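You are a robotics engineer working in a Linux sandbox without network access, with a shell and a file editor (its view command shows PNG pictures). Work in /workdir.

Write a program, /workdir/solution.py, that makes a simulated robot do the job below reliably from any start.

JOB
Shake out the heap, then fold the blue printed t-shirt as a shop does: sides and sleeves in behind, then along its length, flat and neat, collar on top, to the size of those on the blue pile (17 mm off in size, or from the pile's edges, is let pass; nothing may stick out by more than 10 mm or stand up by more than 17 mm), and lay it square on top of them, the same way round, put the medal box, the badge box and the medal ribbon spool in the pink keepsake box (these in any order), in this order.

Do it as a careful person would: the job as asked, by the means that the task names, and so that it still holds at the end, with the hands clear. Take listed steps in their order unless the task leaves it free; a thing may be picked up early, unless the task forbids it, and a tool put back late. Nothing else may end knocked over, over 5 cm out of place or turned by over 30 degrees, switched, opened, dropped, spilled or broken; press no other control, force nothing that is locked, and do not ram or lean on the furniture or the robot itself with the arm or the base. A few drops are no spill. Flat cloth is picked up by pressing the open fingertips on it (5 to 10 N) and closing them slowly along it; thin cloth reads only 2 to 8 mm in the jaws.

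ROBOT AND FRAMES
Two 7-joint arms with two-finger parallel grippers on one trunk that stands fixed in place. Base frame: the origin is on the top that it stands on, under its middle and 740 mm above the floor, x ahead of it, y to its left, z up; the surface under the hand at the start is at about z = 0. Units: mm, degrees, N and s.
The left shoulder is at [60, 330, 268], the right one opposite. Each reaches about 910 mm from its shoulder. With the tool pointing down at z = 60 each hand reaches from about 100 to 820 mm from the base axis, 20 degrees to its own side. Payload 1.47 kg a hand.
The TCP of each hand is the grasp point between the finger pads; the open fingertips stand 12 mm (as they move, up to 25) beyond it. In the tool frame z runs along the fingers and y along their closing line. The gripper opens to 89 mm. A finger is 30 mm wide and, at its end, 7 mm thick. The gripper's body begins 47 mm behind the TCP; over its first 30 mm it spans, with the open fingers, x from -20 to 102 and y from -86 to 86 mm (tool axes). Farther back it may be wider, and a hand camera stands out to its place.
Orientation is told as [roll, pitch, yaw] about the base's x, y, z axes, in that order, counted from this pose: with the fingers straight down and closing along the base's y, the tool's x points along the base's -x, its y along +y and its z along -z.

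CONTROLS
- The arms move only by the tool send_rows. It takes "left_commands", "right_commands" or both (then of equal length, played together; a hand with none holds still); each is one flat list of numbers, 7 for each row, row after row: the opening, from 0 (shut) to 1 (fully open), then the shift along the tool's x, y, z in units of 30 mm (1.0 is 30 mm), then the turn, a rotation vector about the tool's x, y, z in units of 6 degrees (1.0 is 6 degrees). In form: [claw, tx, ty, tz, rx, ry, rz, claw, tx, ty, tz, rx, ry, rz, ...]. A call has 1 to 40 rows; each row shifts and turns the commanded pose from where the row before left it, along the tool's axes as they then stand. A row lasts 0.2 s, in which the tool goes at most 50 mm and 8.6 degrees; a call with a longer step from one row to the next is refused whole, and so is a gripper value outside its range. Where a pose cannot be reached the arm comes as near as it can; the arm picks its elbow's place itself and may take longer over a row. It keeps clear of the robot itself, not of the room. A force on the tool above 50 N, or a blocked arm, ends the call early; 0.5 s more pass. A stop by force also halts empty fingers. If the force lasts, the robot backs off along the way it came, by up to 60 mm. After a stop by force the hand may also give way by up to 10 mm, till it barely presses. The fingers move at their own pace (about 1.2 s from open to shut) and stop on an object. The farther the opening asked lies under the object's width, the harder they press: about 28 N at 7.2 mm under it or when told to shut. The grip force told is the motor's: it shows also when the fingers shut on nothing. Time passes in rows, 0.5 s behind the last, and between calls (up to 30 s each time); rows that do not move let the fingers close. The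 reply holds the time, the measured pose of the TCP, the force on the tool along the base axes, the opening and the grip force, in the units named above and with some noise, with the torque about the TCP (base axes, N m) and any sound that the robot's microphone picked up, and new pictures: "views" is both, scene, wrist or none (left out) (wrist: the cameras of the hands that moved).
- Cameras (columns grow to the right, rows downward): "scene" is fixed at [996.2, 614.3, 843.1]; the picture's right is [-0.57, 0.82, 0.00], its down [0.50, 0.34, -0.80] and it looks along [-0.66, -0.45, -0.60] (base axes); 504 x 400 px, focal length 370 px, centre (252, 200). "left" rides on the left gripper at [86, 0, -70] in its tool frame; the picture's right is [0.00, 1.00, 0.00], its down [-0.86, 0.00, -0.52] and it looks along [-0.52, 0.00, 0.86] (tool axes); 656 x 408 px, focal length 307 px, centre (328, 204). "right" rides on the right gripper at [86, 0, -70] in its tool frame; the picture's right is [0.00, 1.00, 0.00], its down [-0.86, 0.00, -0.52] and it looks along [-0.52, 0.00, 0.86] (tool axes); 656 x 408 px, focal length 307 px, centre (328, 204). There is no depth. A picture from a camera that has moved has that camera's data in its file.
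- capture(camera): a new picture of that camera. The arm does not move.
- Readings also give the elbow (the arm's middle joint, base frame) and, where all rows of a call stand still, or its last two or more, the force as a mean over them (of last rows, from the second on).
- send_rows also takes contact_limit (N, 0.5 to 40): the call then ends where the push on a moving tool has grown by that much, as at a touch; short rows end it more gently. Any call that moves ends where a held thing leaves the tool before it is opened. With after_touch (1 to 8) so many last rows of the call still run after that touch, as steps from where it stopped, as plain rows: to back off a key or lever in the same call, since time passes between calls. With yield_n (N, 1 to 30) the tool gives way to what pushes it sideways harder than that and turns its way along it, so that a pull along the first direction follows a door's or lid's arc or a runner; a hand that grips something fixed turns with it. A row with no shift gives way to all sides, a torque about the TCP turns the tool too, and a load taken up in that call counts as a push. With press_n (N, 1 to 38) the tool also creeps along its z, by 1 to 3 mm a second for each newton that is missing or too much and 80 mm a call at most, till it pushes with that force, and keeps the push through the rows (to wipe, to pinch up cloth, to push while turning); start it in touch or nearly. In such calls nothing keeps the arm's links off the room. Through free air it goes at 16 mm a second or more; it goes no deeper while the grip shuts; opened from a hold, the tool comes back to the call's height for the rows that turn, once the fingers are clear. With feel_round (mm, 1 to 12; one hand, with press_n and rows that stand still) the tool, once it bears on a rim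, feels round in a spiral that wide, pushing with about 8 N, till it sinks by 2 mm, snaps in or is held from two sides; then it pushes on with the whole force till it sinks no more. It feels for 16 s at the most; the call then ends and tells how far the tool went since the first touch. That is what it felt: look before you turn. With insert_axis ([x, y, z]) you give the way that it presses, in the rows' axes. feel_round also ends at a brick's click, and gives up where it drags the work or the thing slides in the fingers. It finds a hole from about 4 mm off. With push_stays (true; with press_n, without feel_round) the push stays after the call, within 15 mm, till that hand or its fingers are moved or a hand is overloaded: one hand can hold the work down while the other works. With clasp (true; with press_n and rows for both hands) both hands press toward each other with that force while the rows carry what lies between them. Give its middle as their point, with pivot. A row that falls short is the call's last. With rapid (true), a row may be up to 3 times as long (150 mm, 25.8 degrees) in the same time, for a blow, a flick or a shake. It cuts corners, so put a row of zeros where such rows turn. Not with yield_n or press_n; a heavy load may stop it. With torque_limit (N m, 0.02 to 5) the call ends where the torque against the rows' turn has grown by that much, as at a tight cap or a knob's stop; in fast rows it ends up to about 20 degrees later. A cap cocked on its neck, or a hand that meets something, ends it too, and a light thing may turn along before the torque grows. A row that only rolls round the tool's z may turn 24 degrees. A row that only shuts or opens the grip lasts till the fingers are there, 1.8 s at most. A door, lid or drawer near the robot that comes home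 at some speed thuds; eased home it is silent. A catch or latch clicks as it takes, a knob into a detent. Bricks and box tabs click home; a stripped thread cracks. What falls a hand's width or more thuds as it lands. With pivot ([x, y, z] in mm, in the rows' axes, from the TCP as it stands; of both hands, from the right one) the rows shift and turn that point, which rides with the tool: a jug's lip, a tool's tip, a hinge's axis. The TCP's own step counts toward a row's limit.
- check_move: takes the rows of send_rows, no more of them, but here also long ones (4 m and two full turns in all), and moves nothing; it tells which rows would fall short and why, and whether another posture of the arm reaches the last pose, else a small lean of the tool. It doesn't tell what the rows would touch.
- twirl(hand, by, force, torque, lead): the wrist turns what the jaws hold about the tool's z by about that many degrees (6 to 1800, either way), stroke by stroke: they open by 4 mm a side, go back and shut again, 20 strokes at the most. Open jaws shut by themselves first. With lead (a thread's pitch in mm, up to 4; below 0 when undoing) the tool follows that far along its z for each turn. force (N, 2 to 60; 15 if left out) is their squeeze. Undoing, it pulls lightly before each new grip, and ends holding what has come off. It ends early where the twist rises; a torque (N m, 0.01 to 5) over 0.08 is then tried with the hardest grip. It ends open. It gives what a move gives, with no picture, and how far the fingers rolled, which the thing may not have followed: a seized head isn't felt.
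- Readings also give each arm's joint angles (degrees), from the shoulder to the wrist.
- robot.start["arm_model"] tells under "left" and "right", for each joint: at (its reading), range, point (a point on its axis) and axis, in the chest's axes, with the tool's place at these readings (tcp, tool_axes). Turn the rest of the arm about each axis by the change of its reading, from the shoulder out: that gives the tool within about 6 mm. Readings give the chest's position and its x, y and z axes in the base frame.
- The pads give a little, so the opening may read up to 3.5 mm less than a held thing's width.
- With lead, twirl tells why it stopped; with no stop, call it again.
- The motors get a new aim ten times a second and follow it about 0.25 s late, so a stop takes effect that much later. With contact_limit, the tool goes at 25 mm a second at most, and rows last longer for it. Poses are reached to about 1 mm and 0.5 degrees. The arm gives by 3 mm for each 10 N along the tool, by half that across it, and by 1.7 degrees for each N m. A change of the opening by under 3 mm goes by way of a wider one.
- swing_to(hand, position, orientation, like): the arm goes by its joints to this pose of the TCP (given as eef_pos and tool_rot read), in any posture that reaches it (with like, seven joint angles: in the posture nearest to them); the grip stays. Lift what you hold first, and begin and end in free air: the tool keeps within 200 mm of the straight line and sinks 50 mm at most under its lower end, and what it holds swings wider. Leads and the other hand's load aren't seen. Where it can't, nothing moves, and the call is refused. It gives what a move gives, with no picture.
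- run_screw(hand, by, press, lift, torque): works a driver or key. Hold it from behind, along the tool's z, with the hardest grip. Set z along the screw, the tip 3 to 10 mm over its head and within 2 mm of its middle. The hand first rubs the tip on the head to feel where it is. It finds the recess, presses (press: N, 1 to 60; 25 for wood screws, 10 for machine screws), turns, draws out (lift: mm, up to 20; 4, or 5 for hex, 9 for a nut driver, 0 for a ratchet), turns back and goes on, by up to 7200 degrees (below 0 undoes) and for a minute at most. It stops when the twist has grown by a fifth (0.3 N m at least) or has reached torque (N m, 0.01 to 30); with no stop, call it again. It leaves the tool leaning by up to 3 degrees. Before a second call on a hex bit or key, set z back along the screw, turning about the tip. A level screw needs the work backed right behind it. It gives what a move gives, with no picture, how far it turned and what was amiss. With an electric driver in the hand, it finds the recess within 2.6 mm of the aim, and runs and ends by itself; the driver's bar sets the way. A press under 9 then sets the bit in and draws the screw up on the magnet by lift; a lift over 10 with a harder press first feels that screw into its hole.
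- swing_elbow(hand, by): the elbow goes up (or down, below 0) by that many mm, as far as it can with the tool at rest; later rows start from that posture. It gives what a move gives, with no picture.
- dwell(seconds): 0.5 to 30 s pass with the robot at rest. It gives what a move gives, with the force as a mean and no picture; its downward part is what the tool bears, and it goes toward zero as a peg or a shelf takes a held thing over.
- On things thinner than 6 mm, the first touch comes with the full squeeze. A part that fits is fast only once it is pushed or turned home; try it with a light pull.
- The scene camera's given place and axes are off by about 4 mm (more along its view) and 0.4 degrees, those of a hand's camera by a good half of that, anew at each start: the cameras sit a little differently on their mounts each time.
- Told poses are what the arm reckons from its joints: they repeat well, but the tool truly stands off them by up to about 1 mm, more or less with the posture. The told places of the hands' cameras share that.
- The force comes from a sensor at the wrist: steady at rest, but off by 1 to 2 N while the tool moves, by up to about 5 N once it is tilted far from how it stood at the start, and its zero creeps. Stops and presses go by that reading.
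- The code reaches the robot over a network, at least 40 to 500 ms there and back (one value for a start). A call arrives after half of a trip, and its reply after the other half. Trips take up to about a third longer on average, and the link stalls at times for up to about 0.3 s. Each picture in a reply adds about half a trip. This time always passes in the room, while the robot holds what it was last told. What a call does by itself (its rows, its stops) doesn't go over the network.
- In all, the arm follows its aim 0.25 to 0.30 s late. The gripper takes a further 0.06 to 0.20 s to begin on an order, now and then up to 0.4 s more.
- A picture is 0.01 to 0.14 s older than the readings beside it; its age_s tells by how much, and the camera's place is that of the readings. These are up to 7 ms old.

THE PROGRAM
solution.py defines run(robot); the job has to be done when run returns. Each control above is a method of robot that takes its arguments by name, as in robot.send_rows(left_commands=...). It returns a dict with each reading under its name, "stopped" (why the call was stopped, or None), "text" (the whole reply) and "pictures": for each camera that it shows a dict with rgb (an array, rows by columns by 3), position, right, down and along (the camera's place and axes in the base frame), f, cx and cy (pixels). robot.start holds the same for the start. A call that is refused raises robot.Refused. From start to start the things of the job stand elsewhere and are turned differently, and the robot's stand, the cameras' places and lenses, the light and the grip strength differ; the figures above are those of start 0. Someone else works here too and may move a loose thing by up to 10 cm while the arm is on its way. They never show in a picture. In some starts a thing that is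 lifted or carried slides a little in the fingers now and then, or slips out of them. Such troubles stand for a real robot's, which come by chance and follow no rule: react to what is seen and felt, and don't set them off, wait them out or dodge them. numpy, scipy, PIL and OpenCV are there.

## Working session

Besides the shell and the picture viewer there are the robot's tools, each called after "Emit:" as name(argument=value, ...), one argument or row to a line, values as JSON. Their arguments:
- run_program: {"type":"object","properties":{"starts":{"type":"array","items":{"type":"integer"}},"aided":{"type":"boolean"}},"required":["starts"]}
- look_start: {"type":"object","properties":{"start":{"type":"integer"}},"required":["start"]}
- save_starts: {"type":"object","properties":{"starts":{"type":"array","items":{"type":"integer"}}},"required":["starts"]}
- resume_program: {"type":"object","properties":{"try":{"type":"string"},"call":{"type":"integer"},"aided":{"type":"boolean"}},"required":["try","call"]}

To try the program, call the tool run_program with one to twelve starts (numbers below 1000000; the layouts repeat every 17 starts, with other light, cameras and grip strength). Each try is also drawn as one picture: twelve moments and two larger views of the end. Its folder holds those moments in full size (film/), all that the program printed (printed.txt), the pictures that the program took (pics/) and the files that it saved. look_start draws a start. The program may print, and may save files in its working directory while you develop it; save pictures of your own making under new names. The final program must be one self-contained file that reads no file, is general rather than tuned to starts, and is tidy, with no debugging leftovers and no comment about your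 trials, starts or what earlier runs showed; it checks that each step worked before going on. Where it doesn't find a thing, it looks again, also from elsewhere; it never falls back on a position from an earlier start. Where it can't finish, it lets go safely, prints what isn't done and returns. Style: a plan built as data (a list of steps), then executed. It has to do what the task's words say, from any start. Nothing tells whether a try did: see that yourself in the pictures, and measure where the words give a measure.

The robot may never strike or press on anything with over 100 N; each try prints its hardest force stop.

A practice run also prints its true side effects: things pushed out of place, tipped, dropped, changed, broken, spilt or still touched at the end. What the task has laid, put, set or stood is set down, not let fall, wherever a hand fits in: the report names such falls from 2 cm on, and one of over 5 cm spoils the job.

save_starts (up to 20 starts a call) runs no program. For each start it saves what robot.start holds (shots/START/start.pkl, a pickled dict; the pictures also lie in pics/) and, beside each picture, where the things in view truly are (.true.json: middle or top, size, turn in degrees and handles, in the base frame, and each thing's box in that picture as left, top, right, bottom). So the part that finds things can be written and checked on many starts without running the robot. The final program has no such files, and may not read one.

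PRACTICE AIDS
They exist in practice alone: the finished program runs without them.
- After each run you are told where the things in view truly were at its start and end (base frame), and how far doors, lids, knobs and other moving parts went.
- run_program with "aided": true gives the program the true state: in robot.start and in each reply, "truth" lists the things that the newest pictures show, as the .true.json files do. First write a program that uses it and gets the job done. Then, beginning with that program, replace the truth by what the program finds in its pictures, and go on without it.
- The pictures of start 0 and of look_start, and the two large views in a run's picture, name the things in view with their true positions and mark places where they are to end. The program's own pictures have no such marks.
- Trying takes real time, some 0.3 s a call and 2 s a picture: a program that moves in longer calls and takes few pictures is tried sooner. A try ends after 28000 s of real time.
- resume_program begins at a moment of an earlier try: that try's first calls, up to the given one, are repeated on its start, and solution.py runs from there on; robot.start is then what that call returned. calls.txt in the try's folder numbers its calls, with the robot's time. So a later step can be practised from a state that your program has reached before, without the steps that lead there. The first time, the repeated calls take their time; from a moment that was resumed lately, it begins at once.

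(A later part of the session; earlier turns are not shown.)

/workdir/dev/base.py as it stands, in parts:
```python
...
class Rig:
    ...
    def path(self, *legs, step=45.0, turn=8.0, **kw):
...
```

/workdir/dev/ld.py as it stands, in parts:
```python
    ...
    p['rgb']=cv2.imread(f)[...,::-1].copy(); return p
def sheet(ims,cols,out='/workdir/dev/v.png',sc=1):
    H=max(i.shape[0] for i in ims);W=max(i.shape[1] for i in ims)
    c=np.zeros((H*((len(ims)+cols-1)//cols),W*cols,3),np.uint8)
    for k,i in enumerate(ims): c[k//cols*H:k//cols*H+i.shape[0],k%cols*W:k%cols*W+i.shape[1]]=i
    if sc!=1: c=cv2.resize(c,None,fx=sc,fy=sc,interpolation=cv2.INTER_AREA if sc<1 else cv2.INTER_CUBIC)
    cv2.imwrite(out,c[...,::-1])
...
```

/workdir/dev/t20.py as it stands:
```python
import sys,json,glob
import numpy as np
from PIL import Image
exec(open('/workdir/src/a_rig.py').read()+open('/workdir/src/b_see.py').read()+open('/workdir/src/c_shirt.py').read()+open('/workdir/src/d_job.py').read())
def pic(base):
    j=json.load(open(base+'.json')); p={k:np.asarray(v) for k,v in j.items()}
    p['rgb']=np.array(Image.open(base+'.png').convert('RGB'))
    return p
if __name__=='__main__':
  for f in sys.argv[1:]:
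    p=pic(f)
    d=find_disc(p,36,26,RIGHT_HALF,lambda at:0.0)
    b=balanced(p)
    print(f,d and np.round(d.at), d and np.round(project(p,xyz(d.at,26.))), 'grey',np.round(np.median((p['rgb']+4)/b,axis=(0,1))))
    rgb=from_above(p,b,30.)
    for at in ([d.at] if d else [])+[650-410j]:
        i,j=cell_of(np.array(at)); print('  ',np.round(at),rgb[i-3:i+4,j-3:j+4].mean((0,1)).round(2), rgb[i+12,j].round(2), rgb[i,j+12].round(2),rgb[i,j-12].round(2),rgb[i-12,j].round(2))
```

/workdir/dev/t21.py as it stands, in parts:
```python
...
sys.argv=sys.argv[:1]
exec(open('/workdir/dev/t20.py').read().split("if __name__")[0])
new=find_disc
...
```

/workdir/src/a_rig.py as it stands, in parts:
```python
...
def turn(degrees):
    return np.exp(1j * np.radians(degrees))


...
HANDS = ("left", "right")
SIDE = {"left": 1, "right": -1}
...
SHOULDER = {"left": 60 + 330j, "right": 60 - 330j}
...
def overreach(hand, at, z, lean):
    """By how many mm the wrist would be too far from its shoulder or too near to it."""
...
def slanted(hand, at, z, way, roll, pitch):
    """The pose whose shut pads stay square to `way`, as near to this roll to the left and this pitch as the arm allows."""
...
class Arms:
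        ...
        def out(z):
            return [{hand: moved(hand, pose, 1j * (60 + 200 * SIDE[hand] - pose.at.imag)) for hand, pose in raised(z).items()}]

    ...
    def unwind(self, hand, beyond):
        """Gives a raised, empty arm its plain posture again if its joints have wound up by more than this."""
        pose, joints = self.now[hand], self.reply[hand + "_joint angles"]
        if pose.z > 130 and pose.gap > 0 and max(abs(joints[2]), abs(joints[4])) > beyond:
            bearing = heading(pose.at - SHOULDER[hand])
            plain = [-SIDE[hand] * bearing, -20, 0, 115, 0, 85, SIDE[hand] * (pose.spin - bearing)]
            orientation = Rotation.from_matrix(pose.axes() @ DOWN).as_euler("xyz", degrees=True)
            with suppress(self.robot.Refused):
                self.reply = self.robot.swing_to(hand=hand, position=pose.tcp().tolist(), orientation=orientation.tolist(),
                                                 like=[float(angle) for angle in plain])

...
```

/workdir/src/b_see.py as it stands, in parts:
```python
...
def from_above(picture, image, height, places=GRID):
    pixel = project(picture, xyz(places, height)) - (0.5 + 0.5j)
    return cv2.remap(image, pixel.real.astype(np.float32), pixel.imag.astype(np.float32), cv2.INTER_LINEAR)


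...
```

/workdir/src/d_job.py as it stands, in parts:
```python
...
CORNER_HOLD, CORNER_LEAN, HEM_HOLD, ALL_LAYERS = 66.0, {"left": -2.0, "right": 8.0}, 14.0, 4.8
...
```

Emit:
run_program(
  starts=[420,421,422,423,424,425,426,427,428,429,430,431],
  aided=false,
)

```text
start 420: the program ran to its end; ended at 565 s after 211 calls; force stops 0; side effects: none; picture: runs/031_start420/film.png
truly, at the start (base frame, mm): blue printed t-shirt middle [487.0, 106.0, 37.0], its own corners (two of the hem, then the upper outer ends) [[480.0, 64.0, 1.0], [461.0, 114.0, 2.0], [485.0, 208.0, 1.0], [546.0, 67.0, 1.0]], the middle of its top edge [469.0, 148.0, 41.0], 19% lying open; medal box middle [419.0, -221.0, 19.0], turned 85.0 degrees; keepsake box top [578.0, -362.0, 4.0], turned 98.0 degrees; badge box middle [425.0, -149.0, 20.0], turned 85.0 degrees; medal ribbon spool middle [500.0, -192.0, 21.0], turned 85.0 degrees; folded blue t-shirt middle [531.0, 422.0, 39.0], turned 104.0 degrees; folded blue t-shirt middle [530.0, 418.0, 18.0], turned 103.0 degrees; shirt board middle [529.0, 419.0, 4.0], turned 104.0 degrees; keepsake board middle [456.0, -188.0, 4.0], turned 85.0 degrees
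truly, at the end (base frame, mm): blue printed t-shirt middle [550.0, 426.0, 60.0], its own corners (two of the hem, then the upper outer ends) [[467.0, 374.0, 51.0], [448.0, 438.0, 57.0], [531.0, 393.0, 59.0], [533.0, 445.0, 54.0]], the middle of its top edge [434.0, 392.0, 51.0], 29% lying open; medal box middle [539.0, -379.0, 15.0], turned 98.0 degrees; keepsake box top [578.0, -362.0, 4.0], turned 98.0 degrees; badge box middle [621.0, -369.0, 16.0], turned 98.0 degrees; medal ribbon spool middle [573.0, -330.0, 17.0], turned 3.0 degrees; folded blue t-shirt middle [530.0, 422.0, 39.0], turned 104.0 degrees; folded blue t-shirt middle [529.0, 418.0, 18.0], turned 103.0 degrees; keepsake board middle [456.0, -188.0, 4.0], turned 85.0 degrees; shirt board middle [528.0, 419.0, 4.0], turned 104.0 degrees
The shirt lies on the pile: it is 229 by 176 mm, 28 mm high, turned by 1 degrees and up to 8 mm off the pile's edges.
The job is done.

start 421: the program ran to its end; ended at 1094 s after 420 calls; force stops 0; side effects: none; picture: runs/031_start421/film.png
truly, at the start (base frame, mm): blue printed t-shirt middle [475.0, 102.0, 33.0], its own corners (two of the hem, then the upper outer ends) [[555.0, 110.0, 2.0], [482.0, 93.0, 1.0], [429.0, 202.0, 1.0], [531.0, 32.0, 1.0]], the middle of its top edge [383.0, 126.0, 2.0], 20% lying open; medal box middle [417.0, -193.0, 19.0], turned 65.0 degrees; keepsake box top [521.0, -379.0, 4.0], turned 67.0 degrees; badge box middle [447.0, -128.0, 20.0], turned 65.0 degrees; medal ribbon spool middle [503.0, -194.0, 21.0], turned 65.0 degrees; keepsake board middle [463.0, -175.0, 4.0], turned 65.0 degrees; pink keepsake box middle [521.0, -379.0, 23.0], turned 67.0 degrees; folded blue t-shirt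 middle [516.0, 442.0, 39.0], turned 81.0 degrees; folded blue t-shirt middle [513.0, 439.0, 18.0], turned 79.0 degrees; shirt board middle [512.0, 440.0, 4.0], turned 80.0 degrees
truly, at the end (base frame, mm): blue printed t-shirt middle [516.0, 436.0, 62.0], its own corners (two of the hem, then the upper outer ends) [[411.0, 426.0, 59.0], [460.0, 484.0, 59.0], [510.0, 403.0, 62.0], [504.0, 455.0, 54.0]], the middle of its top edge [417.0, 460.0, 54.0], 25% lying open; medal box middle [478.0, -374.0, 15.0], turned 67.0 degrees; keepsake box top [521.0, -379.0, 4.0], turned 67.0 degrees; badge box middle [555.0, -402.0, 16.0], turned 68.0 degrees; medal ribbon spool middle [533.0, -346.0, 17.0], turned 131.0 degrees; folded blue t-shirt middle [513.0, 442.0, 39.0], turned 80.0 degrees; folded blue t-shirt middle [512.0, 440.0, 18.0], turned 79.0 degrees; keepsake board middle [463.0, -175.0, 4.0], turned 65.0 degrees; shirt board middle [512.0, 440.0, 4.0], turned 80.0 degrees; pink keepsake box middle [521.0, -379.0, 23.0], turned 67.0 degrees
could not have it lie flat and square on the pile: it is 202 by 192 mm, 44 mm high, turned by 1 degrees and up to 22 mm off the pile's edges
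could not have it lie flat and square on the pile: it is 206 by 200 mm, 44 mm high, turned by 1 degrees and up to 13 mm off the pile's edges
could not have it lie flat and square on the pile: it is 206 by 190 mm, 45 mm high, turned by 4 degrees and up to 21 mm off the pile's edges
Not done: have it lie flat and square on the pile

start 422: the program ran to its end; ended at 928 s after 335 calls; force stops 0; side effects: none; picture: runs/031_start422/film.png
truly, at the start (base frame, mm): blue printed t-shirt middle [453.0, 123.0, 37.0], its own corners (two of the hem, then the upper outer ends) [[460.0, 166.0, 1.0], [479.0, 116.0, 2.0], [455.0, 21.0, 1.0], [394.0, 162.0, 1.0]], the middle of its top edge [471.0, 81.0, 39.0], 19% lying open; medal box middle [444.0, -233.0, 19.0], turned 148.0 degrees; keepsake box top [571.0, -384.0, 4.0], turned 77.0 degrees; badge box middle [382.0, -195.0, 20.0], turned 148.0 degrees; medal ribbon spool middle [454.0, -148.0, 21.0], turned 148.0 degrees; keepsake board middle [431.0, -185.0, 4.0], turned 148.0 degrees; pink keepsake box middle [571.0, -384.0, 23.0], turned 77.0 degrees
truly, at the end (base frame, mm): blue printed t-shirt middle [535.0, 479.0, 60.0], its own corners (two of the hem, then the upper outer ends) [[429.0, 440.0, 59.0], [475.0, 534.0, 61.0], [521.0, 448.0, 59.0], [499.0, 509.0, 54.0]], the middle of its top edge [426.0, 500.0, 52.0], 29% lying open; medal box middle [527.0, -387.0, 15.0], turned 77.0 degrees; keepsake box top [572.0, -384.0, 4.0], turned 77.0 degrees; badge box middle [610.0, -405.0, 16.0], turned 78.0 degrees; medal ribbon spool middle [578.0, -349.0, 17.0], turned -130.0 degrees; folded blue t-shirt middle [525.0, 483.0, 39.0], turned 79.0 degrees; folded blue t-shirt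 middle [523.0, 480.0, 18.0], turned 78.0 degrees; keepsake board middle [431.0, -185.0, 4.0], turned 148.0 degrees; shirt board middle [522.0, 481.0, 4.0], turned 79.0 degrees
medal box: stopped in row 11 (right hand): the held thing left the tool; the commanded pose is now the measured one
could not have it lie flat and square on the pile: it is 210 by 204 mm, 39 mm high, turned by 8 degrees and up to 14 mm off the pile's edges
The shirt lies on the pile: it is 225 by 192 mm, 34 mm high, turned by 3 degrees and up to 6 mm off the pile's edges.
The job is done.

start 423: the program ran to its end; ended at 955 s after 337 calls; force stops 0; side effects: none; picture: runs/031_start423/film.png
truly, at the start (base frame, mm): blue printed t-shirt middle [487.0, 106.0, 37.0], its own corners (two of the hem, then the upper outer ends) [[480.0, 64.0, 1.0], [461.0, 114.0, 2.0], [485.0, 208.0, 1.0], [546.0, 67.0, 1.0]], the middle of its top edge [469.0, 148.0, 41.0], 19% lying open; medal box middle [387.0, -168.0, 19.0], turned 21.0 degrees; keepsake box top [551.0, -392.0, 4.0], turned 85.0 degrees; badge box middle [454.0, -142.0, 20.0], turned 21.0 degrees; medal ribbon spool middle [449.0, -228.0, 21.0], turned 21.0 degrees; keepsake board middle [433.0, -187.0, 4.0], turned 21.0 degrees; folded blue t-shirt middle [492.0, 470.0, 39.0], turned 96.0 degrees; folded blue t-shirt middle [489.0, 467.0, 18.0], turned 94.0 degrees; shirt board middle [488.0, 468.0, 4.0], turned 95.0 degrees
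truly, at the end (base frame, mm): blue printed t-shirt middle [514.0, 471.0, 62.0], its own corners (two of the hem, then the upper outer ends) [[423.0, 429.0, 65.0], [435.0, 492.0, 58.0], [525.0, 447.0, 69.0], [506.0, 494.0, 54.0]], the middle of its top edge [404.0, 460.0, 52.0], 26% lying open; medal box middle [508.0, -400.0, 15.0], turned 85.0 degrees; keepsake box top [552.0, -393.0, 4.0], turned 85.0 degrees; badge box middle [593.0, -408.0, 16.0], turned 85.0 degrees; medal ribbon spool middle [557.0, -361.0, 17.0], turned 106.0 degrees; folded blue t-shirt middle [491.0, 470.0, 39.0], turned 96.0 degrees; folded blue t-shirt middle [489.0, 467.0, 18.0], turned 94.0 degrees; keepsake board middle [433.0, -187.0, 4.0], turned 21.0 degrees; shirt board middle [488.0, 468.0, 4.0], turned 95.0 degrees
could not lay the shirt on the pile: a pose was out of reach
The shirt lies on the pile: it is 218 by 189 mm, 36 mm high, turned by 1 degrees and up to 11 mm off the pile's edges.
The job is done.

start 424: the program ran to its end; ended at 500 s after 198 calls; force stops 0; side effects: none; picture: runs/031_start424/film.png
truly, at the start (base frame, mm): blue printed t-shirt middle [487.0, 107.0, 37.0], its own corners (two of the hem, then the upper outer ends) [[480.0, 64.0, 1.0], [461.0, 114.0, 2.0], [485.0, 209.0, 1.0], [546.0, 68.0, 1.0]], the middle of its top edge [469.0, 148.0, 41.0], 19% lying open; medal box middle [492.0, -218.0, 19.0], turned -167.0 degrees; keepsake box top [548.0, -392.0, 4.0], turned 79.0 degrees; badge box middle [422.0, -234.0, 20.0], turned -167.0 degrees; medal ribbon spool middle [440.0, -150.0, 21.0], turned -167.0 degrees; keepsake board middle [450.0, -193.0, 4.0], turned -167.0 degrees; pink keepsake box middle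 [548.0, -392.0, 23.0], turned 79.0 degrees
truly, at the end (base frame, mm): blue printed t-shirt middle [540.0, 428.0, 60.0], its own corners (two of the hem, then the upper outer ends) [[469.0, 347.0, 58.0], [460.0, 436.0, 58.0], [537.0, 421.0, 54.0], [525.0, 456.0, 59.0]], the middle of its top edge [440.0, 368.0, 52.0], 30% lying open; medal box middle [506.0, -397.0, 15.0], turned -101.0 degrees; keepsake box top [549.0, -392.0, 4.0], turned 79.0 degrees; badge box middle [588.0, -412.0, 16.0], turned -101.0 degrees; medal ribbon spool middle [556.0, -358.0, 17.0], turned -89.0 degrees; folded blue t-shirt middle [515.0, 420.0, 39.0], turned 117.0 degrees; folded blue t-shirt middle [515.0, 416.0, 18.0], turned 116.0 degrees; keepsake board middle [450.0, -193.0, 4.0], turned -167.0 degrees; shirt board middle [514.0, 417.0, 4.0], turned 116.0 degrees
opening the shirt out: stopped in row 3 (right hand): the held thing left the tool; the commanded pose is now the measured one
The shirt lies on the pile: it is 224 by 204 mm, 36 mm high, turned by 0 degrees and up to 9 mm off the pile's edges.
The job is done.

start 425: the program ran to its end; ended at 697 s after 267 calls; force stops 0; side effects: none; picture: runs/031_start425/film.png
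truly, at the start (base frame, mm): blue printed t-shirt middle [487.0, 107.0, 37.0], its own corners (two of the hem, then the upper outer ends) [[480.0, 64.0, 1.0], [461.0, 114.0, 2.0], [485.0, 209.0, 1.0], [546.0, 68.0, 1.0]], the middle of its top edge [469.0, 148.0, 41.0], 19% lying open; medal box middle [356.0, -198.0, 19.0], turned 70.0 degrees; keepsake box top [610.0, -263.0, 4.0], turned -13.0 degrees; badge box middle [380.0, -130.0, 20.0], turned 70.0 degrees; medal ribbon spool middle [441.0, -190.0, 21.0], turned 70.0 degrees; keepsake board middle [400.0, -175.0, 4.0], turned 70.0 degrees; pink keepsake box middle [610.0, -263.0, 23.0], turned -13.0 degrees
truly, at the end (base frame, mm): blue printed t-shirt middle [514.0, 476.0, 61.0], its own corners (two of the hem, then the upper outer ends) [[429.0, 437.0, 53.0], [409.0, 493.0, 62.0], [523.0, 480.0, 60.0], [471.0, 467.0, 63.0]], the middle of its top edge [402.0, 459.0, 51.0], 29% lying open; medal box middle [612.0, -304.0, 15.0], turned 167.0 degrees; keepsake box top [610.0, -263.0, 4.0], turned -13.0 degrees; badge box middle [632.0, -225.0, 16.0], turned 168.0 degrees; medal ribbon spool middle [577.0, -254.0, 17.0], turned 58.0 degrees; folded blue t-shirt middle [494.0, 473.0, 39.0], turned 98.0 degrees; folded blue t-shirt middle [493.0, 469.0, 18.0], turned 96.0 degrees; keepsake board middle [400.0, -175.0, 4.0], turned 70.0 degrees; shirt board middle [493.0, 470.0, 4.0], turned 97.0 degrees
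could not fold the shirt along its length: the arms would meet
The shirt lies on the pile: it is 226 by 203 mm, 36 mm high, turned by 6 degrees and up to 8 mm off the pile's edges.
The job is done.

start 426: the program ran to its end; ended at 1247 s after 474 calls; force stops 0; side effects: none; picture: runs/031_start426/film.png
truly, at the start (base frame, mm): blue printed t-shirt middle [453.0, 123.0, 37.0], its own corners (two of the hem, then the upper outer ends) [[460.0, 166.0, 1.0], [479.0, 116.0, 2.0], [455.0, 21.0, 1.0], [394.0, 162.0, 1.0]], the middle of its top edge [471.0, 81.0, 39.0], 19% lying open; medal box middle [408.0, -236.0, 19.0], turned 114.0 degrees; keepsake box top [471.0, -391.0, 4.0], turned 87.0 degrees; badge box middle [378.0, -170.0, 20.0], turned 114.0 degrees; medal ribbon spool middle [464.0, -171.0, 21.0], turned 114.0 degrees; keepsake board middle [424.0, -189.0, 4.0], turned 114.0 degrees; folded blue t-shirt middle [535.0, 414.0, 39.0], turned 82.0 degrees; folded blue t-shirt middle [532.0, 411.0, 18.0], turned 80.0 degrees; shirt board middle [531.0, 412.0, 4.0], turned 81.0 degrees; pink keepsake box middle [471.0, -391.0, 23.0], turned 87.0 degrees
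truly, at the end (base frame, mm): blue printed t-shirt middle [524.0, 398.0, 63.0], its own corners (two of the hem, then the upper outer ends) [[439.0, 385.0, 59.0], [467.0, 465.0, 60.0], [522.0, 378.0, 59.0], [515.0, 436.0, 54.0]], the middle of its top edge [429.0, 431.0, 51.0], 24% lying open; medal box middle [429.0, -404.0, 15.0], turned 88.0 degrees; keepsake box top [471.0, -391.0, 4.0], turned 87.0 degrees; badge box middle [513.0, -408.0, 16.0], turned 88.0 degrees; medal ribbon spool middle [471.0, -359.0, 17.0], turned -157.0 degrees; folded blue t-shirt middle [532.0, 414.0, 39.0], turned 82.0 degrees; folded blue t-shirt middle [531.0, 411.0, 18.0], turned 80.0 degrees; keepsake board middle [424.0, -189.0, 4.0], turned 114.0 degrees; shirt board middle [531.0, 412.0, 4.0], turned 81.0 degrees; pink keepsake box middle [471.0, -391.0, 23.0], turned 87.0 degrees
could not fold the other side in: a pose was out of reach
could not have it lie flat and square on the pile: it is 207 by 193 mm, 34 mm high, turned by 3 degrees and up to 17 mm off the pile's edges
could not have it lie flat and square on the pile: it is 200 by 196 mm, 42 mm high, turned by 3 degrees and up to 30 mm off the pile's edges
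could not have it lie flat and square on the pile: it is 214 by 194 mm, 42 mm high, turned by 4 degrees and up to 31 mm off the pile's edges
Not done: have it lie flat and square on the pile

start 427: the program ran to its end; ended at 687 s after 253 calls; force stops 0; side effects: none; picture: runs/031_start427/film.png
truly, at the start (base frame, mm): blue printed t-shirt middle [487.0, 107.0, 37.0], its own corners (two of the hem, then the upper outer ends) [[480.0, 64.0, 1.0], [461.0, 114.0, 2.0], [485.0, 209.0, 1.0], [546.0, 68.0, 1.0]], the middle of its top edge [469.0, 148.0, 41.0], 19% lying open; medal box middle [404.0, -172.0, 19.0], turned 98.0 degrees; keepsake box top [500.0, -309.0, 4.0], turned -105.0 degrees; badge box middle [395.0, -101.0, 20.0], turned 98.0 degrees; medal ribbon spool middle [477.0, -126.0, 21.0], turned 98.0 degrees; keepsake board middle [433.0, -132.0, 4.0], turned 98.0 degrees; folded blue t-shirt middle [504.0, 445.0, 39.0], turned 100.0 degrees; folded blue t-shirt middle [502.0, 441.0, 18.0], turned 99.0 degrees; shirt board middle [501.0, 442.0, 4.0], turned 100.0 degrees; pink keepsake box middle [500.0, -309.0, 23.0], turned -105.0 degrees
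truly, at the end (base frame, mm): blue printed t-shirt middle [528.0, 446.0, 60.0], its own corners (two of the hem, then the upper outer ends) [[435.0, 408.0, 58.0], [444.0, 476.0, 58.0], [525.0, 424.0, 55.0], [528.0, 459.0, 58.0]], the middle of its top edge [415.0, 432.0, 51.0], 28% lying open; medal box middle [450.0, -334.0, 15.0], turned 84.0 degrees; keepsake box top [495.0, -326.0, 4.0], turned -96.0 degrees; badge box middle [532.0, -341.0, 16.0], turned -6.0 degrees; medal ribbon spool middle [496.0, -289.0, 17.0], turned -178.0 degrees; folded blue t-shirt middle [503.0, 444.0, 39.0], turned 100.0 degrees; pink keepsake box middle [495.0, -326.0, 23.0], turned -96.0 degrees; keepsake board middle [411.0, -181.0, 4.0], turned 80.0 degrees; shirt board middle [501.0, 442.0, 4.0], turned 100.0 degrees
could not lay the shirt on the pile: a pose was out of reach
opening the shirt out: stopped in row 15 (right hand): the held thing left the tool; the commanded pose is now the measured one
opening the shirt out: no tip of the shirt can be pinched
The shirt lies on the pile: it is 228 by 197 mm, 38 mm high, turned by 2 degrees and up to 6 mm off the pile's edges.
The job is done.

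start 428: the program ran to its end; ended at 1122 s after 422 calls; force stops 0; side effects: none; picture: runs/031_start428/film.png
truly, at the start (base frame, mm): blue printed t-shirt middle [487.0, 106.0, 37.0], its own corners (two of the hem, then the upper outer ends) [[480.0, 64.0, 1.0], [461.0, 114.0, 2.0], [485.0, 208.0, 1.0], [546.0, 67.0, 1.0]], the middle of its top edge [469.0, 148.0, 41.0], 19% lying open; medal box middle [490.0, -191.0, 19.0], turned 61.0 degrees; keepsake box top [538.0, -368.0, 4.0], turned 91.0 degrees; badge box middle [525.0, -128.0, 20.0], turned 61.0 degrees; medal ribbon spool middle [576.0, -197.0, 21.0], turned 61.0 degrees; folded blue t-shirt middle [512.0, 456.0, 39.0], turned 88.0 degrees; keepsake board middle [537.0, -176.0, 4.0], turned 61.0 degrees; folded blue t-shirt middle [509.0, 453.0, 18.0], turned 87.0 degrees; shirt board middle [509.0, 454.0, 4.0], turned 88.0 degrees
truly, at the end (base frame, mm): blue printed t-shirt middle [522.0, 448.0, 61.0], its own corners (two of the hem, then the upper outer ends) [[425.0, 421.0, 62.0], [433.0, 506.0, 61.0], [510.0, 439.0, 55.0], [511.0, 457.0, 60.0]], the middle of its top edge [413.0, 464.0, 52.0], 28% lying open; medal box middle [501.0, -335.0, 15.0], turned 92.0 degrees; keepsake box top [547.0, -376.0, 4.0], turned 92.0 degrees; badge box middle [583.0, -374.0, 16.0], turned 90.0 degrees; medal ribbon spool middle [547.0, -339.0, 26.0], turned -34.0 degrees; folded blue t-shirt middle [514.0, 455.0, 39.0], turned 88.0 degrees; folded blue t-shirt middle [510.0, 453.0, 18.0], turned 87.0 degrees; shirt board middle [509.0, 454.0, 4.0], turned 88.0 degrees; keepsake board middle [537.0, -176.0, 4.0], turned 61.0 degrees
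badge box: stopped in row 11 (right hand): the held thing left the tool; the commanded pose is now the measured one
could not have it lie flat and square on the pile: it is 226 by 197 mm, 42 mm high, turned by 0 degrees and up to 8 mm off the pile's edges
opening the shirt out: the shirt is not to be seen
could not have it lie flat and square on the pile: it is 222 by 202 mm, 44 mm high, turned by 2 degrees and up to 12 mm off the pile's edges
opening the shirt out: stopped in row 9 (left hand): the held thing left the tool; the commanded pose is now the measured one
could not have it lie flat and square on the pile: it is 221 by 202 mm, 33 mm high, turned by 7 degrees and up to 18 mm off the pile's edges
badge box: stopped in row 2 (right hand): the held thing left the tool; the commanded pose is now the measured one
Not done: have it lie flat and square on the pile

start 429: the program ran to its end; ended at 471 s after 159 calls; force stops 0; side effects: none; picture: runs/031_start429/film.png
truly, at the start (base frame, mm): blue printed t-shirt middle [475.0, 102.0, 33.0], its own corners (two of the hem, then the upper outer ends) [[555.0, 110.0, 2.0], [482.0, 93.0, 1.0], [429.0, 202.0, 1.0], [531.0, 32.0, 1.0]], the middle of its top edge [383.0, 126.0, 2.0], 20% lying open; medal box middle [486.0, -226.0, 19.0], turned 164.0 degrees; keepsake box top [536.0, -364.0, 4.0], turned 90.0 degrees; badge box middle [417.0, -206.0, 20.0], turned 164.0 degrees; medal ribbon spool middle [473.0, -141.0, 21.0], turned 164.0 degrees; keepsake board middle [461.0, -183.0, 4.0], turned 164.0 degrees; pink keepsake box middle [536.0, -364.0, 23.0], turned 90.0 degrees; folded blue t-shirt middle [537.0, 420.0, 39.0], turned 97.0 degrees
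truly, at the end (base frame, mm): blue printed t-shirt middle [556.0, 417.0, 59.0], its own corners (two of the hem, then the upper outer ends) [[468.0, 358.0, 61.0], [474.0, 430.0, 56.0], [549.0, 385.0, 59.0], [530.0, 437.0, 57.0]], the middle of its top edge [439.0, 409.0, 51.0], 30% lying open; medal box middle [495.0, -377.0, 15.0], turned 90.0 degrees; keepsake box top [536.0, -364.0, 4.0], turned 90.0 degrees; badge box middle [578.0, -375.0, 16.0], turned 90.0 degrees; medal ribbon spool middle [536.0, -331.0, 17.0], turned -105.0 degrees; folded blue t-shirt middle [536.0, 420.0, 39.0], turned 97.0 degrees; folded blue t-shirt middle [534.0, 417.0, 18.0], turned 95.0 degrees; keepsake board middle [461.0, -183.0, 4.0], turned 164.0 degrees; shirt board middle [534.0, 418.0, 4.0], turned 96.0 degrees; pink keepsake box middle [536.0, -364.0, 23.0], turned 90.0 degrees
The shirt lies on the pile: it is 228 by 204 mm, 32 mm high, turned by 1 degrees and up to 13 mm off the pile's edges.
medal ribbon spool: the medal ribbon spool is not well in the jaws
The job is done.

start 430: the program ran to its end; ended at 1334 s after 496 calls; force stops 0; side effects: none; picture: runs/031_start430/film.png
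truly, at the start (base frame, mm): blue printed t-shirt middle [453.0, 123.0, 37.0], its own corners (two of the hem, then the upper outer ends) [[460.0, 166.0, 1.0], [479.0, 116.0, 2.0], [455.0, 21.0, 1.0], [394.0, 162.0, 1.0]], the middle of its top edge [471.0, 81.0, 39.0], 19% lying open; medal box middle [480.0, -211.0, 19.0], turned -178.0 degrees; keepsake box top [522.0, -357.0, 4.0], turned 108.0 degrees; badge box middle [408.0, -213.0, 20.0], turned -178.0 degrees; medal ribbon spool middle [441.0, -134.0, 21.0], turned -178.0 degrees; keepsake board middle [443.0, -178.0, 4.0], turned -178.0 degrees; folded blue t-shirt middle [522.0, 477.0, 39.0], turned 93.0 degrees; folded blue t-shirt middle [519.0, 474.0, 18.0], turned 92.0 degrees; shirt board middle [519.0, 475.0, 4.0], turned 93.0 degrees; pink keepsake box middle [522.0, -357.0, 23.0], turned 108.0 degrees
truly, at the end (base frame, mm): blue printed t-shirt middle [421.0, 88.0, 9.0], its own corners (two of the hem, then the upper outer ends) [[638.0, 133.0, 18.0], [629.0, 12.0, 22.0], [406.0, 104.0, 22.0], [308.0, 70.0, 18.0]], the middle of its top edge [215.0, 86.0, 2.0], 49% lying open; medal box middle [311.0, -410.0, 11.0], turned -90.0 degrees; keepsake box top [522.0, -357.0, 4.0], turned 108.0 degrees; badge box middle [384.0, -400.0, 12.0], turned -91.0 degrees; medal ribbon spool middle [333.0, -340.0, 13.0], turned -178.0 degrees; folded blue t-shirt middle [523.0, 477.0, 39.0], turned 93.0 degrees; folded blue t-shirt middle [520.0, 474.0, 18.0], turned 92.0 degrees; keepsake board middle [443.0, -178.0, 4.0], turned -178.0 degrees; shirt board middle [519.0, 475.0, 4.0], turned 93.0 degrees; pink keepsake box middle [522.0, -357.0, 23.0], turned 108.0 degrees
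badge box: a finger came down on something beside the badge box
could not have it lie flat and square on the pile: it is 221 by 198 mm, 52 mm high, turned by 2 degrees and up to 7 mm off the pile's edges
could not have it lie flat and square on the pile: it is 236 by 207 mm, 40 mm high, turned by 3 degrees and up to 12 mm off the pile's edges
could not fold the other side in: a pose was out of reach
could not fold the other side in: the cloth slipped from a hand
Not done: fold the other side in; fold the shirt along its length; lay the shirt on the pile; draw its front taut; pat it flat; have it lie flat and square on the pile; put the medal box in the keepsake box; put the badge box in the keepsake box; put the medal ribbon spool in the keepsake box; see that all three lie in the box; draw the hands back

start 431: the program ran to its end; ended at 1108 s after 418 calls; force stops 0; side effects: none; picture: runs/031_start431/film.png
truly, at the start (base frame, mm): blue printed t-shirt middle [487.0, 106.0, 37.0], its own corners (two of the hem, then the upper outer ends) [[480.0, 64.0, 1.0], [461.0, 114.0, 2.0], [485.0, 208.0, 1.0], [546.0, 67.0, 1.0]], the middle of its top edge [469.0, 148.0, 41.0], 19% lying open; medal box middle [454.0, -211.0, 19.0], turned 147.0 degrees; keepsake box top [502.0, -391.0, 4.0], turned 88.0 degrees; badge box middle [393.0, -172.0, 20.0], turned 147.0 degrees; medal ribbon spool middle [466.0, -126.0, 21.0], turned 147.0 degrees; keepsake board middle [442.0, -163.0, 4.0], turned 147.0 degrees; folded blue t-shirt middle [524.0, 399.0, 39.0], turned 78.0 degrees; folded blue t-shirt middle [521.0, 397.0, 18.0], turned 77.0 degrees; shirt board middle [520.0, 398.0, 4.0], turned 77.0 degrees; pink keepsake box middle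 [502.0, -391.0, 23.0], turned 88.0 degrees
truly, at the end (base frame, mm): blue printed t-shirt middle [530.0, 386.0, 63.0], its own corners (two of the hem, then the upper outer ends) [[445.0, 369.0, 58.0], [451.0, 447.0, 59.0], [523.0, 365.0, 61.0], [545.0, 308.0, 80.0]], the middle of its top edge [436.0, 421.0, 51.0], 24% lying open; medal box middle [460.0, -404.0, 15.0], turned 179.0 degrees; keepsake box top [502.0, -393.0, 4.0], turned 88.0 degrees; badge box middle [543.0, -407.0, 16.0], turned 88.0 degrees; medal ribbon spool middle [502.0, -361.0, 17.0], turned -124.0 degrees; folded blue t-shirt middle [522.0, 400.0, 39.0], turned 78.0 degrees; folded blue t-shirt middle [520.0, 397.0, 18.0], turned 77.0 degrees; keepsake board middle [442.0, -162.0, 4.0], turned 147.0 degrees; shirt board middle [520.0, 398.0, 4.0], turned 77.0 degrees; pink keepsake box middle [502.0, -393.0, 23.0], turned 88.0 degrees
could not have it lie flat and square on the pile: it is 212 by 201 mm, 51 mm high, turned by 5 degrees and up to 13 mm off the pile's edges
opening the shirt out: no tip of the shirt can be pinched
could not fold the shirt along its length: a pose was out of reach
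laying the shirt down: a pose was out of reach
could not have it lie flat and square on the pile: it is 209 by 208 mm, 50 mm high, turned by 3 degrees and up to 17 mm off the pile's edges
Not done: have it lie flat and square on the pile
```

```bash
cd /workdir && ls runs/031_start421 runs/031_start421/film | tr '\n' ' '; echo; head -c 600 runs/031_start421/calls.txt; echo; cat dev/g.py | head -40; cat > dev/u1.py <<'E'
"""u1.py COLS sel... : sel = start:k,k  stereo looks of final-style runs"""
import sys,glob,os,json
import numpy as np, cv2
exec(open('/workdir/dev/t20.py').read().split("if __name__")[0])
PILES={420:(531,422,14),421:(515,442,-10),422:(525,483,-11),423:(491,470,6),424:(515,420,27),425:(494,473,8),426:(533,414,-8),427:(503,444,10),428:(513,455,-2),429:(536,420,7),430:(522,477,3),431:(523,400,-12)}
def pairs(d):
    F=sorted(glob.glob(f'{d}/pics/*_left.json')); J=[json.load(open(f))['position'] for f in F]
    return [(F[k][:-5],F[k+1][:-5]) for k in range(len(F)-1) if 400<J[k][2]<425 and 400<J[k+1][2]<425 and abs(J[k][1]-J[k+1][1]-140)<6]
def sheet(ims,cols,out='/workdir/dev/v.png'):
    h,w=ims[0].shape[:2]; rows=-(-len(ims)//cols); S=np.zeros((rows*h,cols*w,3),np.uint8)
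    for i,m in enumerate(ims): S[i//cols*h:i//cols*h+h,i%cols*w:i%cols*w+w]=m
    cv2.imwrite(out,S[...,::-1])
if __name__=='__main__':
  if len(sys.argv)==1:
    for s in PILES: print(s,[int(os.path.basename(a)[:3]) for a,b in pairs(f'/workdir/runs/031_start{s}')])
    sys.exit()
  ims=[]
  for sel in sys.argv[2:]:
    s,ks=sel.split(':'); s=int(s); d=glob.glob(f'/workdir/runs/03[1-9]_start{s}')[-1]; x,y,h=PILES[420+(s-420)%17]; at,way=complex(x,y),turn(h)
    for k in ks.split(','):
        a,b=[p for p in pairs(d) if int(os.path.basename(p[0])[:3])==int(k)][0]; P=[pic(a),pic(b)]
        own=np.arange(-150,150,1.)[:,None]+1j*np.arange(-130,130,1.)
        hh=np.interp(own.real,(-110,-60,90,115),(54,68,74,64))
        v=[from_above(p,p['rgb'],hh,at+way*own) for p in P]
        im=np.where((own.imag>0)[...,None],v[0],v[1]); im=np.ascontiguousarray(np.uint8(np.clip(im*1.3,0,255)))
        px=lambda z:(int(z.imag+130),int(z.real+150))
        cv2.rectangle(im,px(-114.5-94.5j),px(114.5+94.5j),(255,255,0),1); cv2.putText(im,f'{s} {k}',(3,14),0,.5,(255,255,0),1); ims.append(im)
  sheet(ims,int(sys.argv[1]))
E
python3 dev/u1.py
```

```text
runs/031_start421: calls.txt film film.png pics printed.txt solution.py  runs/031_start421/film: 00_0s.png 01_37s.png 02_78s.png 03_123s.png 04_176s.png 05_256s.png 06_331s.png 07_462s.png 08_644s.png 09_797s.png 10_934s.png 11_1094s.png 
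1 3.5 s send_rows
2 6.1 s send_rows
3 7.3 s send_rows
4 9.1 s send_rows
5 10.7 s send_rows
6 13.3 s send_rows
7 15.9 s send_rows
8 18.8 s send_rows
9 20.8 s send_rows
10 22.0 s send_rows
11 23.9 s send_rows
12 25.5 s send_rows
13 28.8 s send_rows
14 31.3 s send_rows
15 35.0 s send_rows
16 36.9 s send_rows
17 38.6 s send_rows
18 40.5 s send_rows
19 42.2 s send_rows
20 44.5 s send_rows
21 47.0 s send_rows
22 49.9 s send_rows
23 52.4 s send_rows
24 54.2 s send_rows
25 54.8 s check_move
26 57.5 s send_rows
27 60.3 s send_rows
28 63.4 s send_rows
29 68.6 s send_rows
30 69.0 s check_move
31 71.6 s s
import sys,os,runpy; sys.path.insert(0,'/workdir/dev')
from ld import *
os.makedirs('/tmp/runs/x_start4',exist_ok=True); os.chdir('/tmp/runs/x_start4')
G=runpy.run_path('/workdir/solution.py'); G=G['Job'].__init__.__globals__
globals().update({k:v for k,v in G.items() if not k.startswith('__') and k!='print'})
420 [204, 213, 224]
421 [124, 134, 145, 152, 158, 173, 277, 285, 296, 302, 309, 322, 413, 421, 428, 434, 440]
422 [163, 171, 178, 184, 190, 205, 331, 338, 345, 351, 357]
423 [181, 324, 333, 343, 350, 356]
424 [172, 181, 192, 199, 206]
425 [249, 258, 269, 275, 281]
426 [218, 226, 237, 244, 251, 265, 338, 346, 357, 363, 369, 383, 472, 480, 487, 493, 500]
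427 [134, 236, 245, 256, 262, 270]
428 [126, 136, 143, 149, 164, 261, 270, 277, 283, 297, 400, 408, 415, 421, 427]
429 [138, 147, 159]
430 [143, 151, 162, 169, 175, 190, 280, 287, 297, 302, 309, 322]
431 [139, 148, 160, 166, 173, 187, 408, 417, 427, 433, 440]
```

```bash
cd /workdir && python3 dev/u1.py 6 421:124,145,277,296,413,428 426:218,237,338,357,472,487 428:126,143,261,277,400,415 430:143,162,280,297 431:139,160
```

```text
(no output)
```

View /workdir/dev/v.png

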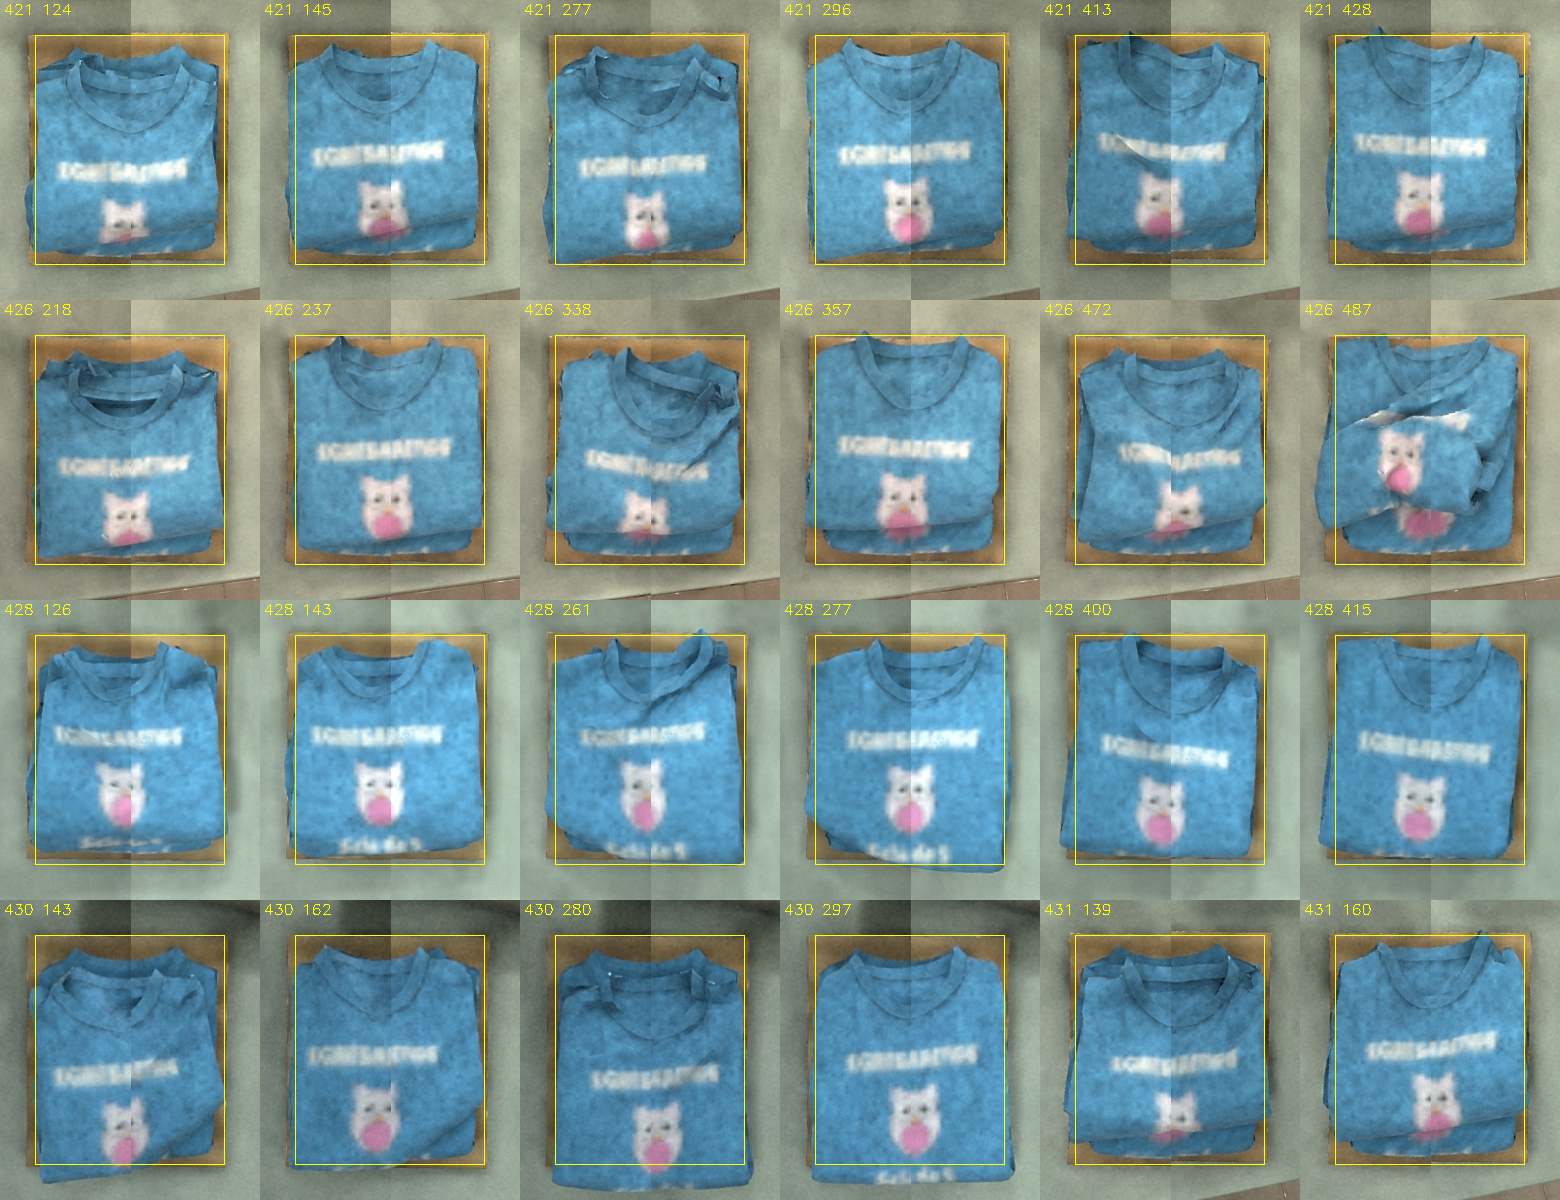

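```bash
cd /workdir && cat > dev/u2.py <<'E'
import re,glob,sys
exec(open('/workdir/dev/u1.py').read().split("if __name__=='__main__':\n  if len")[0])
for s,(x,y,h) in PILES.items():
    at,way=complex(x,y),turn(h+1); out=[]
    for cap in (70,100):
        places=at+way*np.arange(cap,45,-1); right=places-66j*way
        k=np.argmin(np.maximum(np.abs(right-SHOULDER['right']),912)); far=places[k]
        P={hd:slanted(hd,far+66j*SIDE[hd]*way,50+200,way,CORNER_LEAN[hd],40.) for hd in HANDS}
        out.append(f"far {cap-k} "+' '.join(f"{hd[0]} {np.round(p.lean/way)}" for hd,p in P.items())+f" ov {overreach('right',P['right'].at,250,P['right'].lean):.0f}")
    print(s,(s%17),h,' | '.join(out))
E
python3 dev/u2.py; for s in 307 309 311 312 313 314 315 316 317 319 320; do echo -n "$s L$((s%17)) "; grep -E "^  #[0-9]+ stack:" runs/030_start$s/log.txt | grep -v check | tail -3 | awk '{printf "%s %s %s %s | ", $1,$3,$6,$11}'; grep "^STEREO" runs/030_start$s/log.txt | head -1 | cut -d' ' -f3-; done; sed -n '95,112p' runs/031_start421/calls.txt | tr '\n' ';'
```

```text
420 12 14 far 70 l (40-2j) r (74+19j) ov 7 | far 86 l (40-2j) r (76+28j) ov 15
421 13 -10 far 70 l (40-2j) r (43+33j) ov 8 | far 100 l (40-2j) r (48+37j) ov 8
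422 14 -11 far 70 l (40-2j) r (43+56j) ov 8 | far 91 l (40-2j) r (48+58j) ov 15
423 15 6 far 70 l (40-2j) r (69+35j) ov 8 | far 87 l (40-2j) r (66+42j) ov 15
424 16 27 far 70 l (40-2j) r (81+12j) ov 11 | far 74 l (40-2j) r (79+11j) ov 15
425 0 8 far 70 l (40-2j) r (69+40j) ov 11 | far 75 l (40-2j) r (69+40j) ov 15
426 1 -8 far 70 l (40-2j) r (51+25j) ov 7 | far 100 l (40-2j) r (56+29j) ov 8
427 2 10 far 70 l (40-2j) r (72+21j) ov 8 | far 96 l (40-2j) r (71+35j) ov 15
428 3 -2 far 70 l (40-2j) r (62+33j) ov 8 | far 100 l (40-2j) r (60+49j) ov 8
429 4 7 far 70 l (40-2j) r (72+19j) ov 8 | far 100 l (40-2j) r (71+35j) ov 14
430 5 3 far 59 l (40-2j) r (64+45j) ov 15 | far 59 l (40-2j) r (64+45j) ov 15
431 6 -12 far 70 l (40-2j) r (46+22j) ov 7 | far 100 l (40-2j) r (47+25j) ov 8
307 L1 #114 t328 [519,484,255] [499,342,249] | #115 t331 [504,485,92] [484,348,92] | #116 t334 [423,496,171] [404,357,170] | [537,414] -7
309 L3 #94 t252 [490,522,248] [486,376,234] | #95 t255 [481,522,92] [477,381,88] | #96 t258 [401,524,171] [396,382,167] | [517,455] -1
311 L5 #122 t354 [449,539,268] [456,392,254] | #123 t357 [462,540,93] [466,398,86] | #124 t360 [381,534,172] [386,392,165] | [522,477] 4
312 L6 #106 t315 [512,471,268] [483,332,263] | #107 t318 [485,476,92] [457,340,92] | #108 t321 [406,492,172] [378,355,170] | [525,401] -11
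313 L7 #106 t266 [432,484,276] [474,351,261] | #107 t270 [422,481,92] [469,352,90] | #108 t272 [347,451,171] [394,322,170] | [505,441] 21
314 L8 #143 t414 [404,549,255] [424,405,242] | #144 t417 [431,554,92] [444,414,84] | #145 t420 [350,539,170] [365,400,164] | [483,495] 9
315 L9 #109 t326 [495,531,92] [434,397,90] | #110 t328 [426,563,100] [374,424,88] | #111 t330 [426,562,160] [374,424,148] | [505,452] -25
316 L10 #112 t322 [480,466,262] [460,328,257] | #113 t325 [458,469,92] [440,334,93] | #114 t328 [377,479,172] [360,343,171] | [497,397] -7
317 L11 #151 t404 [456,470,266] [444,330,262] | #152 t407 [429,472,92] [420,335,92] | #153 t410 [348,477,171] [340,340,171] | [478,401] -4
319 L13 #91 t244 [502,515,270] [478,369,259] | #92 t247 [473,520,93] [452,377,90] | #93 t249 [394,532,173] [372,389,169] | [518,443] -9
320 L14 #120 t358 [507,549,251] [485,401,240] | #121 t362 [498,552,92] [475,405,86] | #122 t365 [419,565,171] [396,418,166] | [526,479] -10
```

```bash
cd /workdir && p(){ awk -v a=$2 -v b=$3 '{d=$2-t; t=$2} $1>=a&&$1<=b{printf "%s:%.1f%s ", $1, d, ($4=="send_rows"?"":substr($4,1,2))}' runs/031_start$1/calls.txt; echo; ls runs/031_start$1/pics | grep png | awk -F_ -v a=$4 -v b=$5 '$1+0>=a&&$1+0<=b{printf "%s%s ",$1,substr($2,1,1)}'; echo; }; echo 421; p 421 100 120 95 135; echo 429; p 429 108 130 115 140; echo 423; p 423 135 165 150 183; echo 427; p 427 95 125 105 136; python3 - <<'E'
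import json,glob
for s,a,b in ((421,100,126),(423,160,183),(427,112,136)):
    for f in sorted(glob.glob(f'/workdir/runs/031_start{s}/pics/*.json')):
        k=int(f.split('/')[-1][:3])
        if a<=k<=b: print(s,f.split('/')[-1][:5],[round(v) for v in json.load(open(f))['position']],end='; ')
    print()
E
```

```text
421
100:2.5 101:1.4 102:0.9 103:1.8 104:1.5 105:0.9sw 106:2.6 107:2.4 108:1.5 109:2.1 110:8.8 111:6.5 112:0.8 113:1.5 114:1.5 115:1.1sw 116:2.5 117:7.4 118:0.8 119:1.5 120:1.5 
097l 097r 103l 106l 106r 112l 112r 124l 127l 134l 135l 
429
108:1.3sw 109:3.7 110:2.8 111:1.7 112:1.3 113:1.9 114:2.0 115:1.3sw 116:2.8 117:2.7 118:1.8 119:2.3 120:9.0 121:6.8 122:1.1 123:2.0 124:1.9 125:1.5sw 126:2.4 127:3.7sw 128:2.8 129:2.7 130:2.0 
121l 121r 128l 129l 129r 138l 
423
135:2.6 136:10.5 137:2.8 138:4.6 139:2.3 140:2.0 141:2.0 142:0.9 143:1.0 144:1.8 145:4.8sw 146:2.4 147:1.2sw 148:2.0 149:2.3sw 150:2.0 151:2.4sw 152:0.5ch 153:2.6 154:2.4 155:3.0 156:5.2 157:0.6ch 158:2.7 159:6.3 160:4.8 161:2.2 162:1.0 163:2.0 164:5.0 165:2.0 
154l 154r 162l 162r 168l 169l 169r 181l 
427
95:3.3 96:4.3 97:1.9 98:2.1 99:2.9 100:1.7 101:0.9 102:1.7 103:4.4sw 104:1.5 105:1.0sw 106:2.0 107:2.2sw 108:1.8 109:2.1sw 110:0.4ch 111:2.5 112:2.9 113:2.1 114:3.6 115:1.8 116:1.7 117:0.6ch 118:3.4 119:3.1 120:2.3 121:5.3 122:8.0 123:2.5 124:2.1 125:0.6ch 
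112l 112r 118l 120l 120r 134l 136l 
421 103_l [528, 442, 524]; 421 106_l [450, 230, 572]; 421 106_r [452, -70, 573]; 421 112_l [449, 229, 572]; 421 112_r [450, -69, 573]; 421 124_l [536, 511, 412]; 
423 162_l [448, 230, 572]; 423 162_r [450, -70, 572]; 423 168_l [501, 470, 524]; 423 169_l [448, 229, 572]; 423 169_r [450, -70, 572]; 423 181_l [512, 542, 413]; 
427 112_l [448, 231, 572]; 427 112_r [448, -70, 573]; 427 118_l [515, 446, 522]; 427 120_l [449, 230, 571]; 427 120_r [449, -71, 572]; 427 134_l [526, 517, 413]; 427 136_l [526, 375, 412]; 
```

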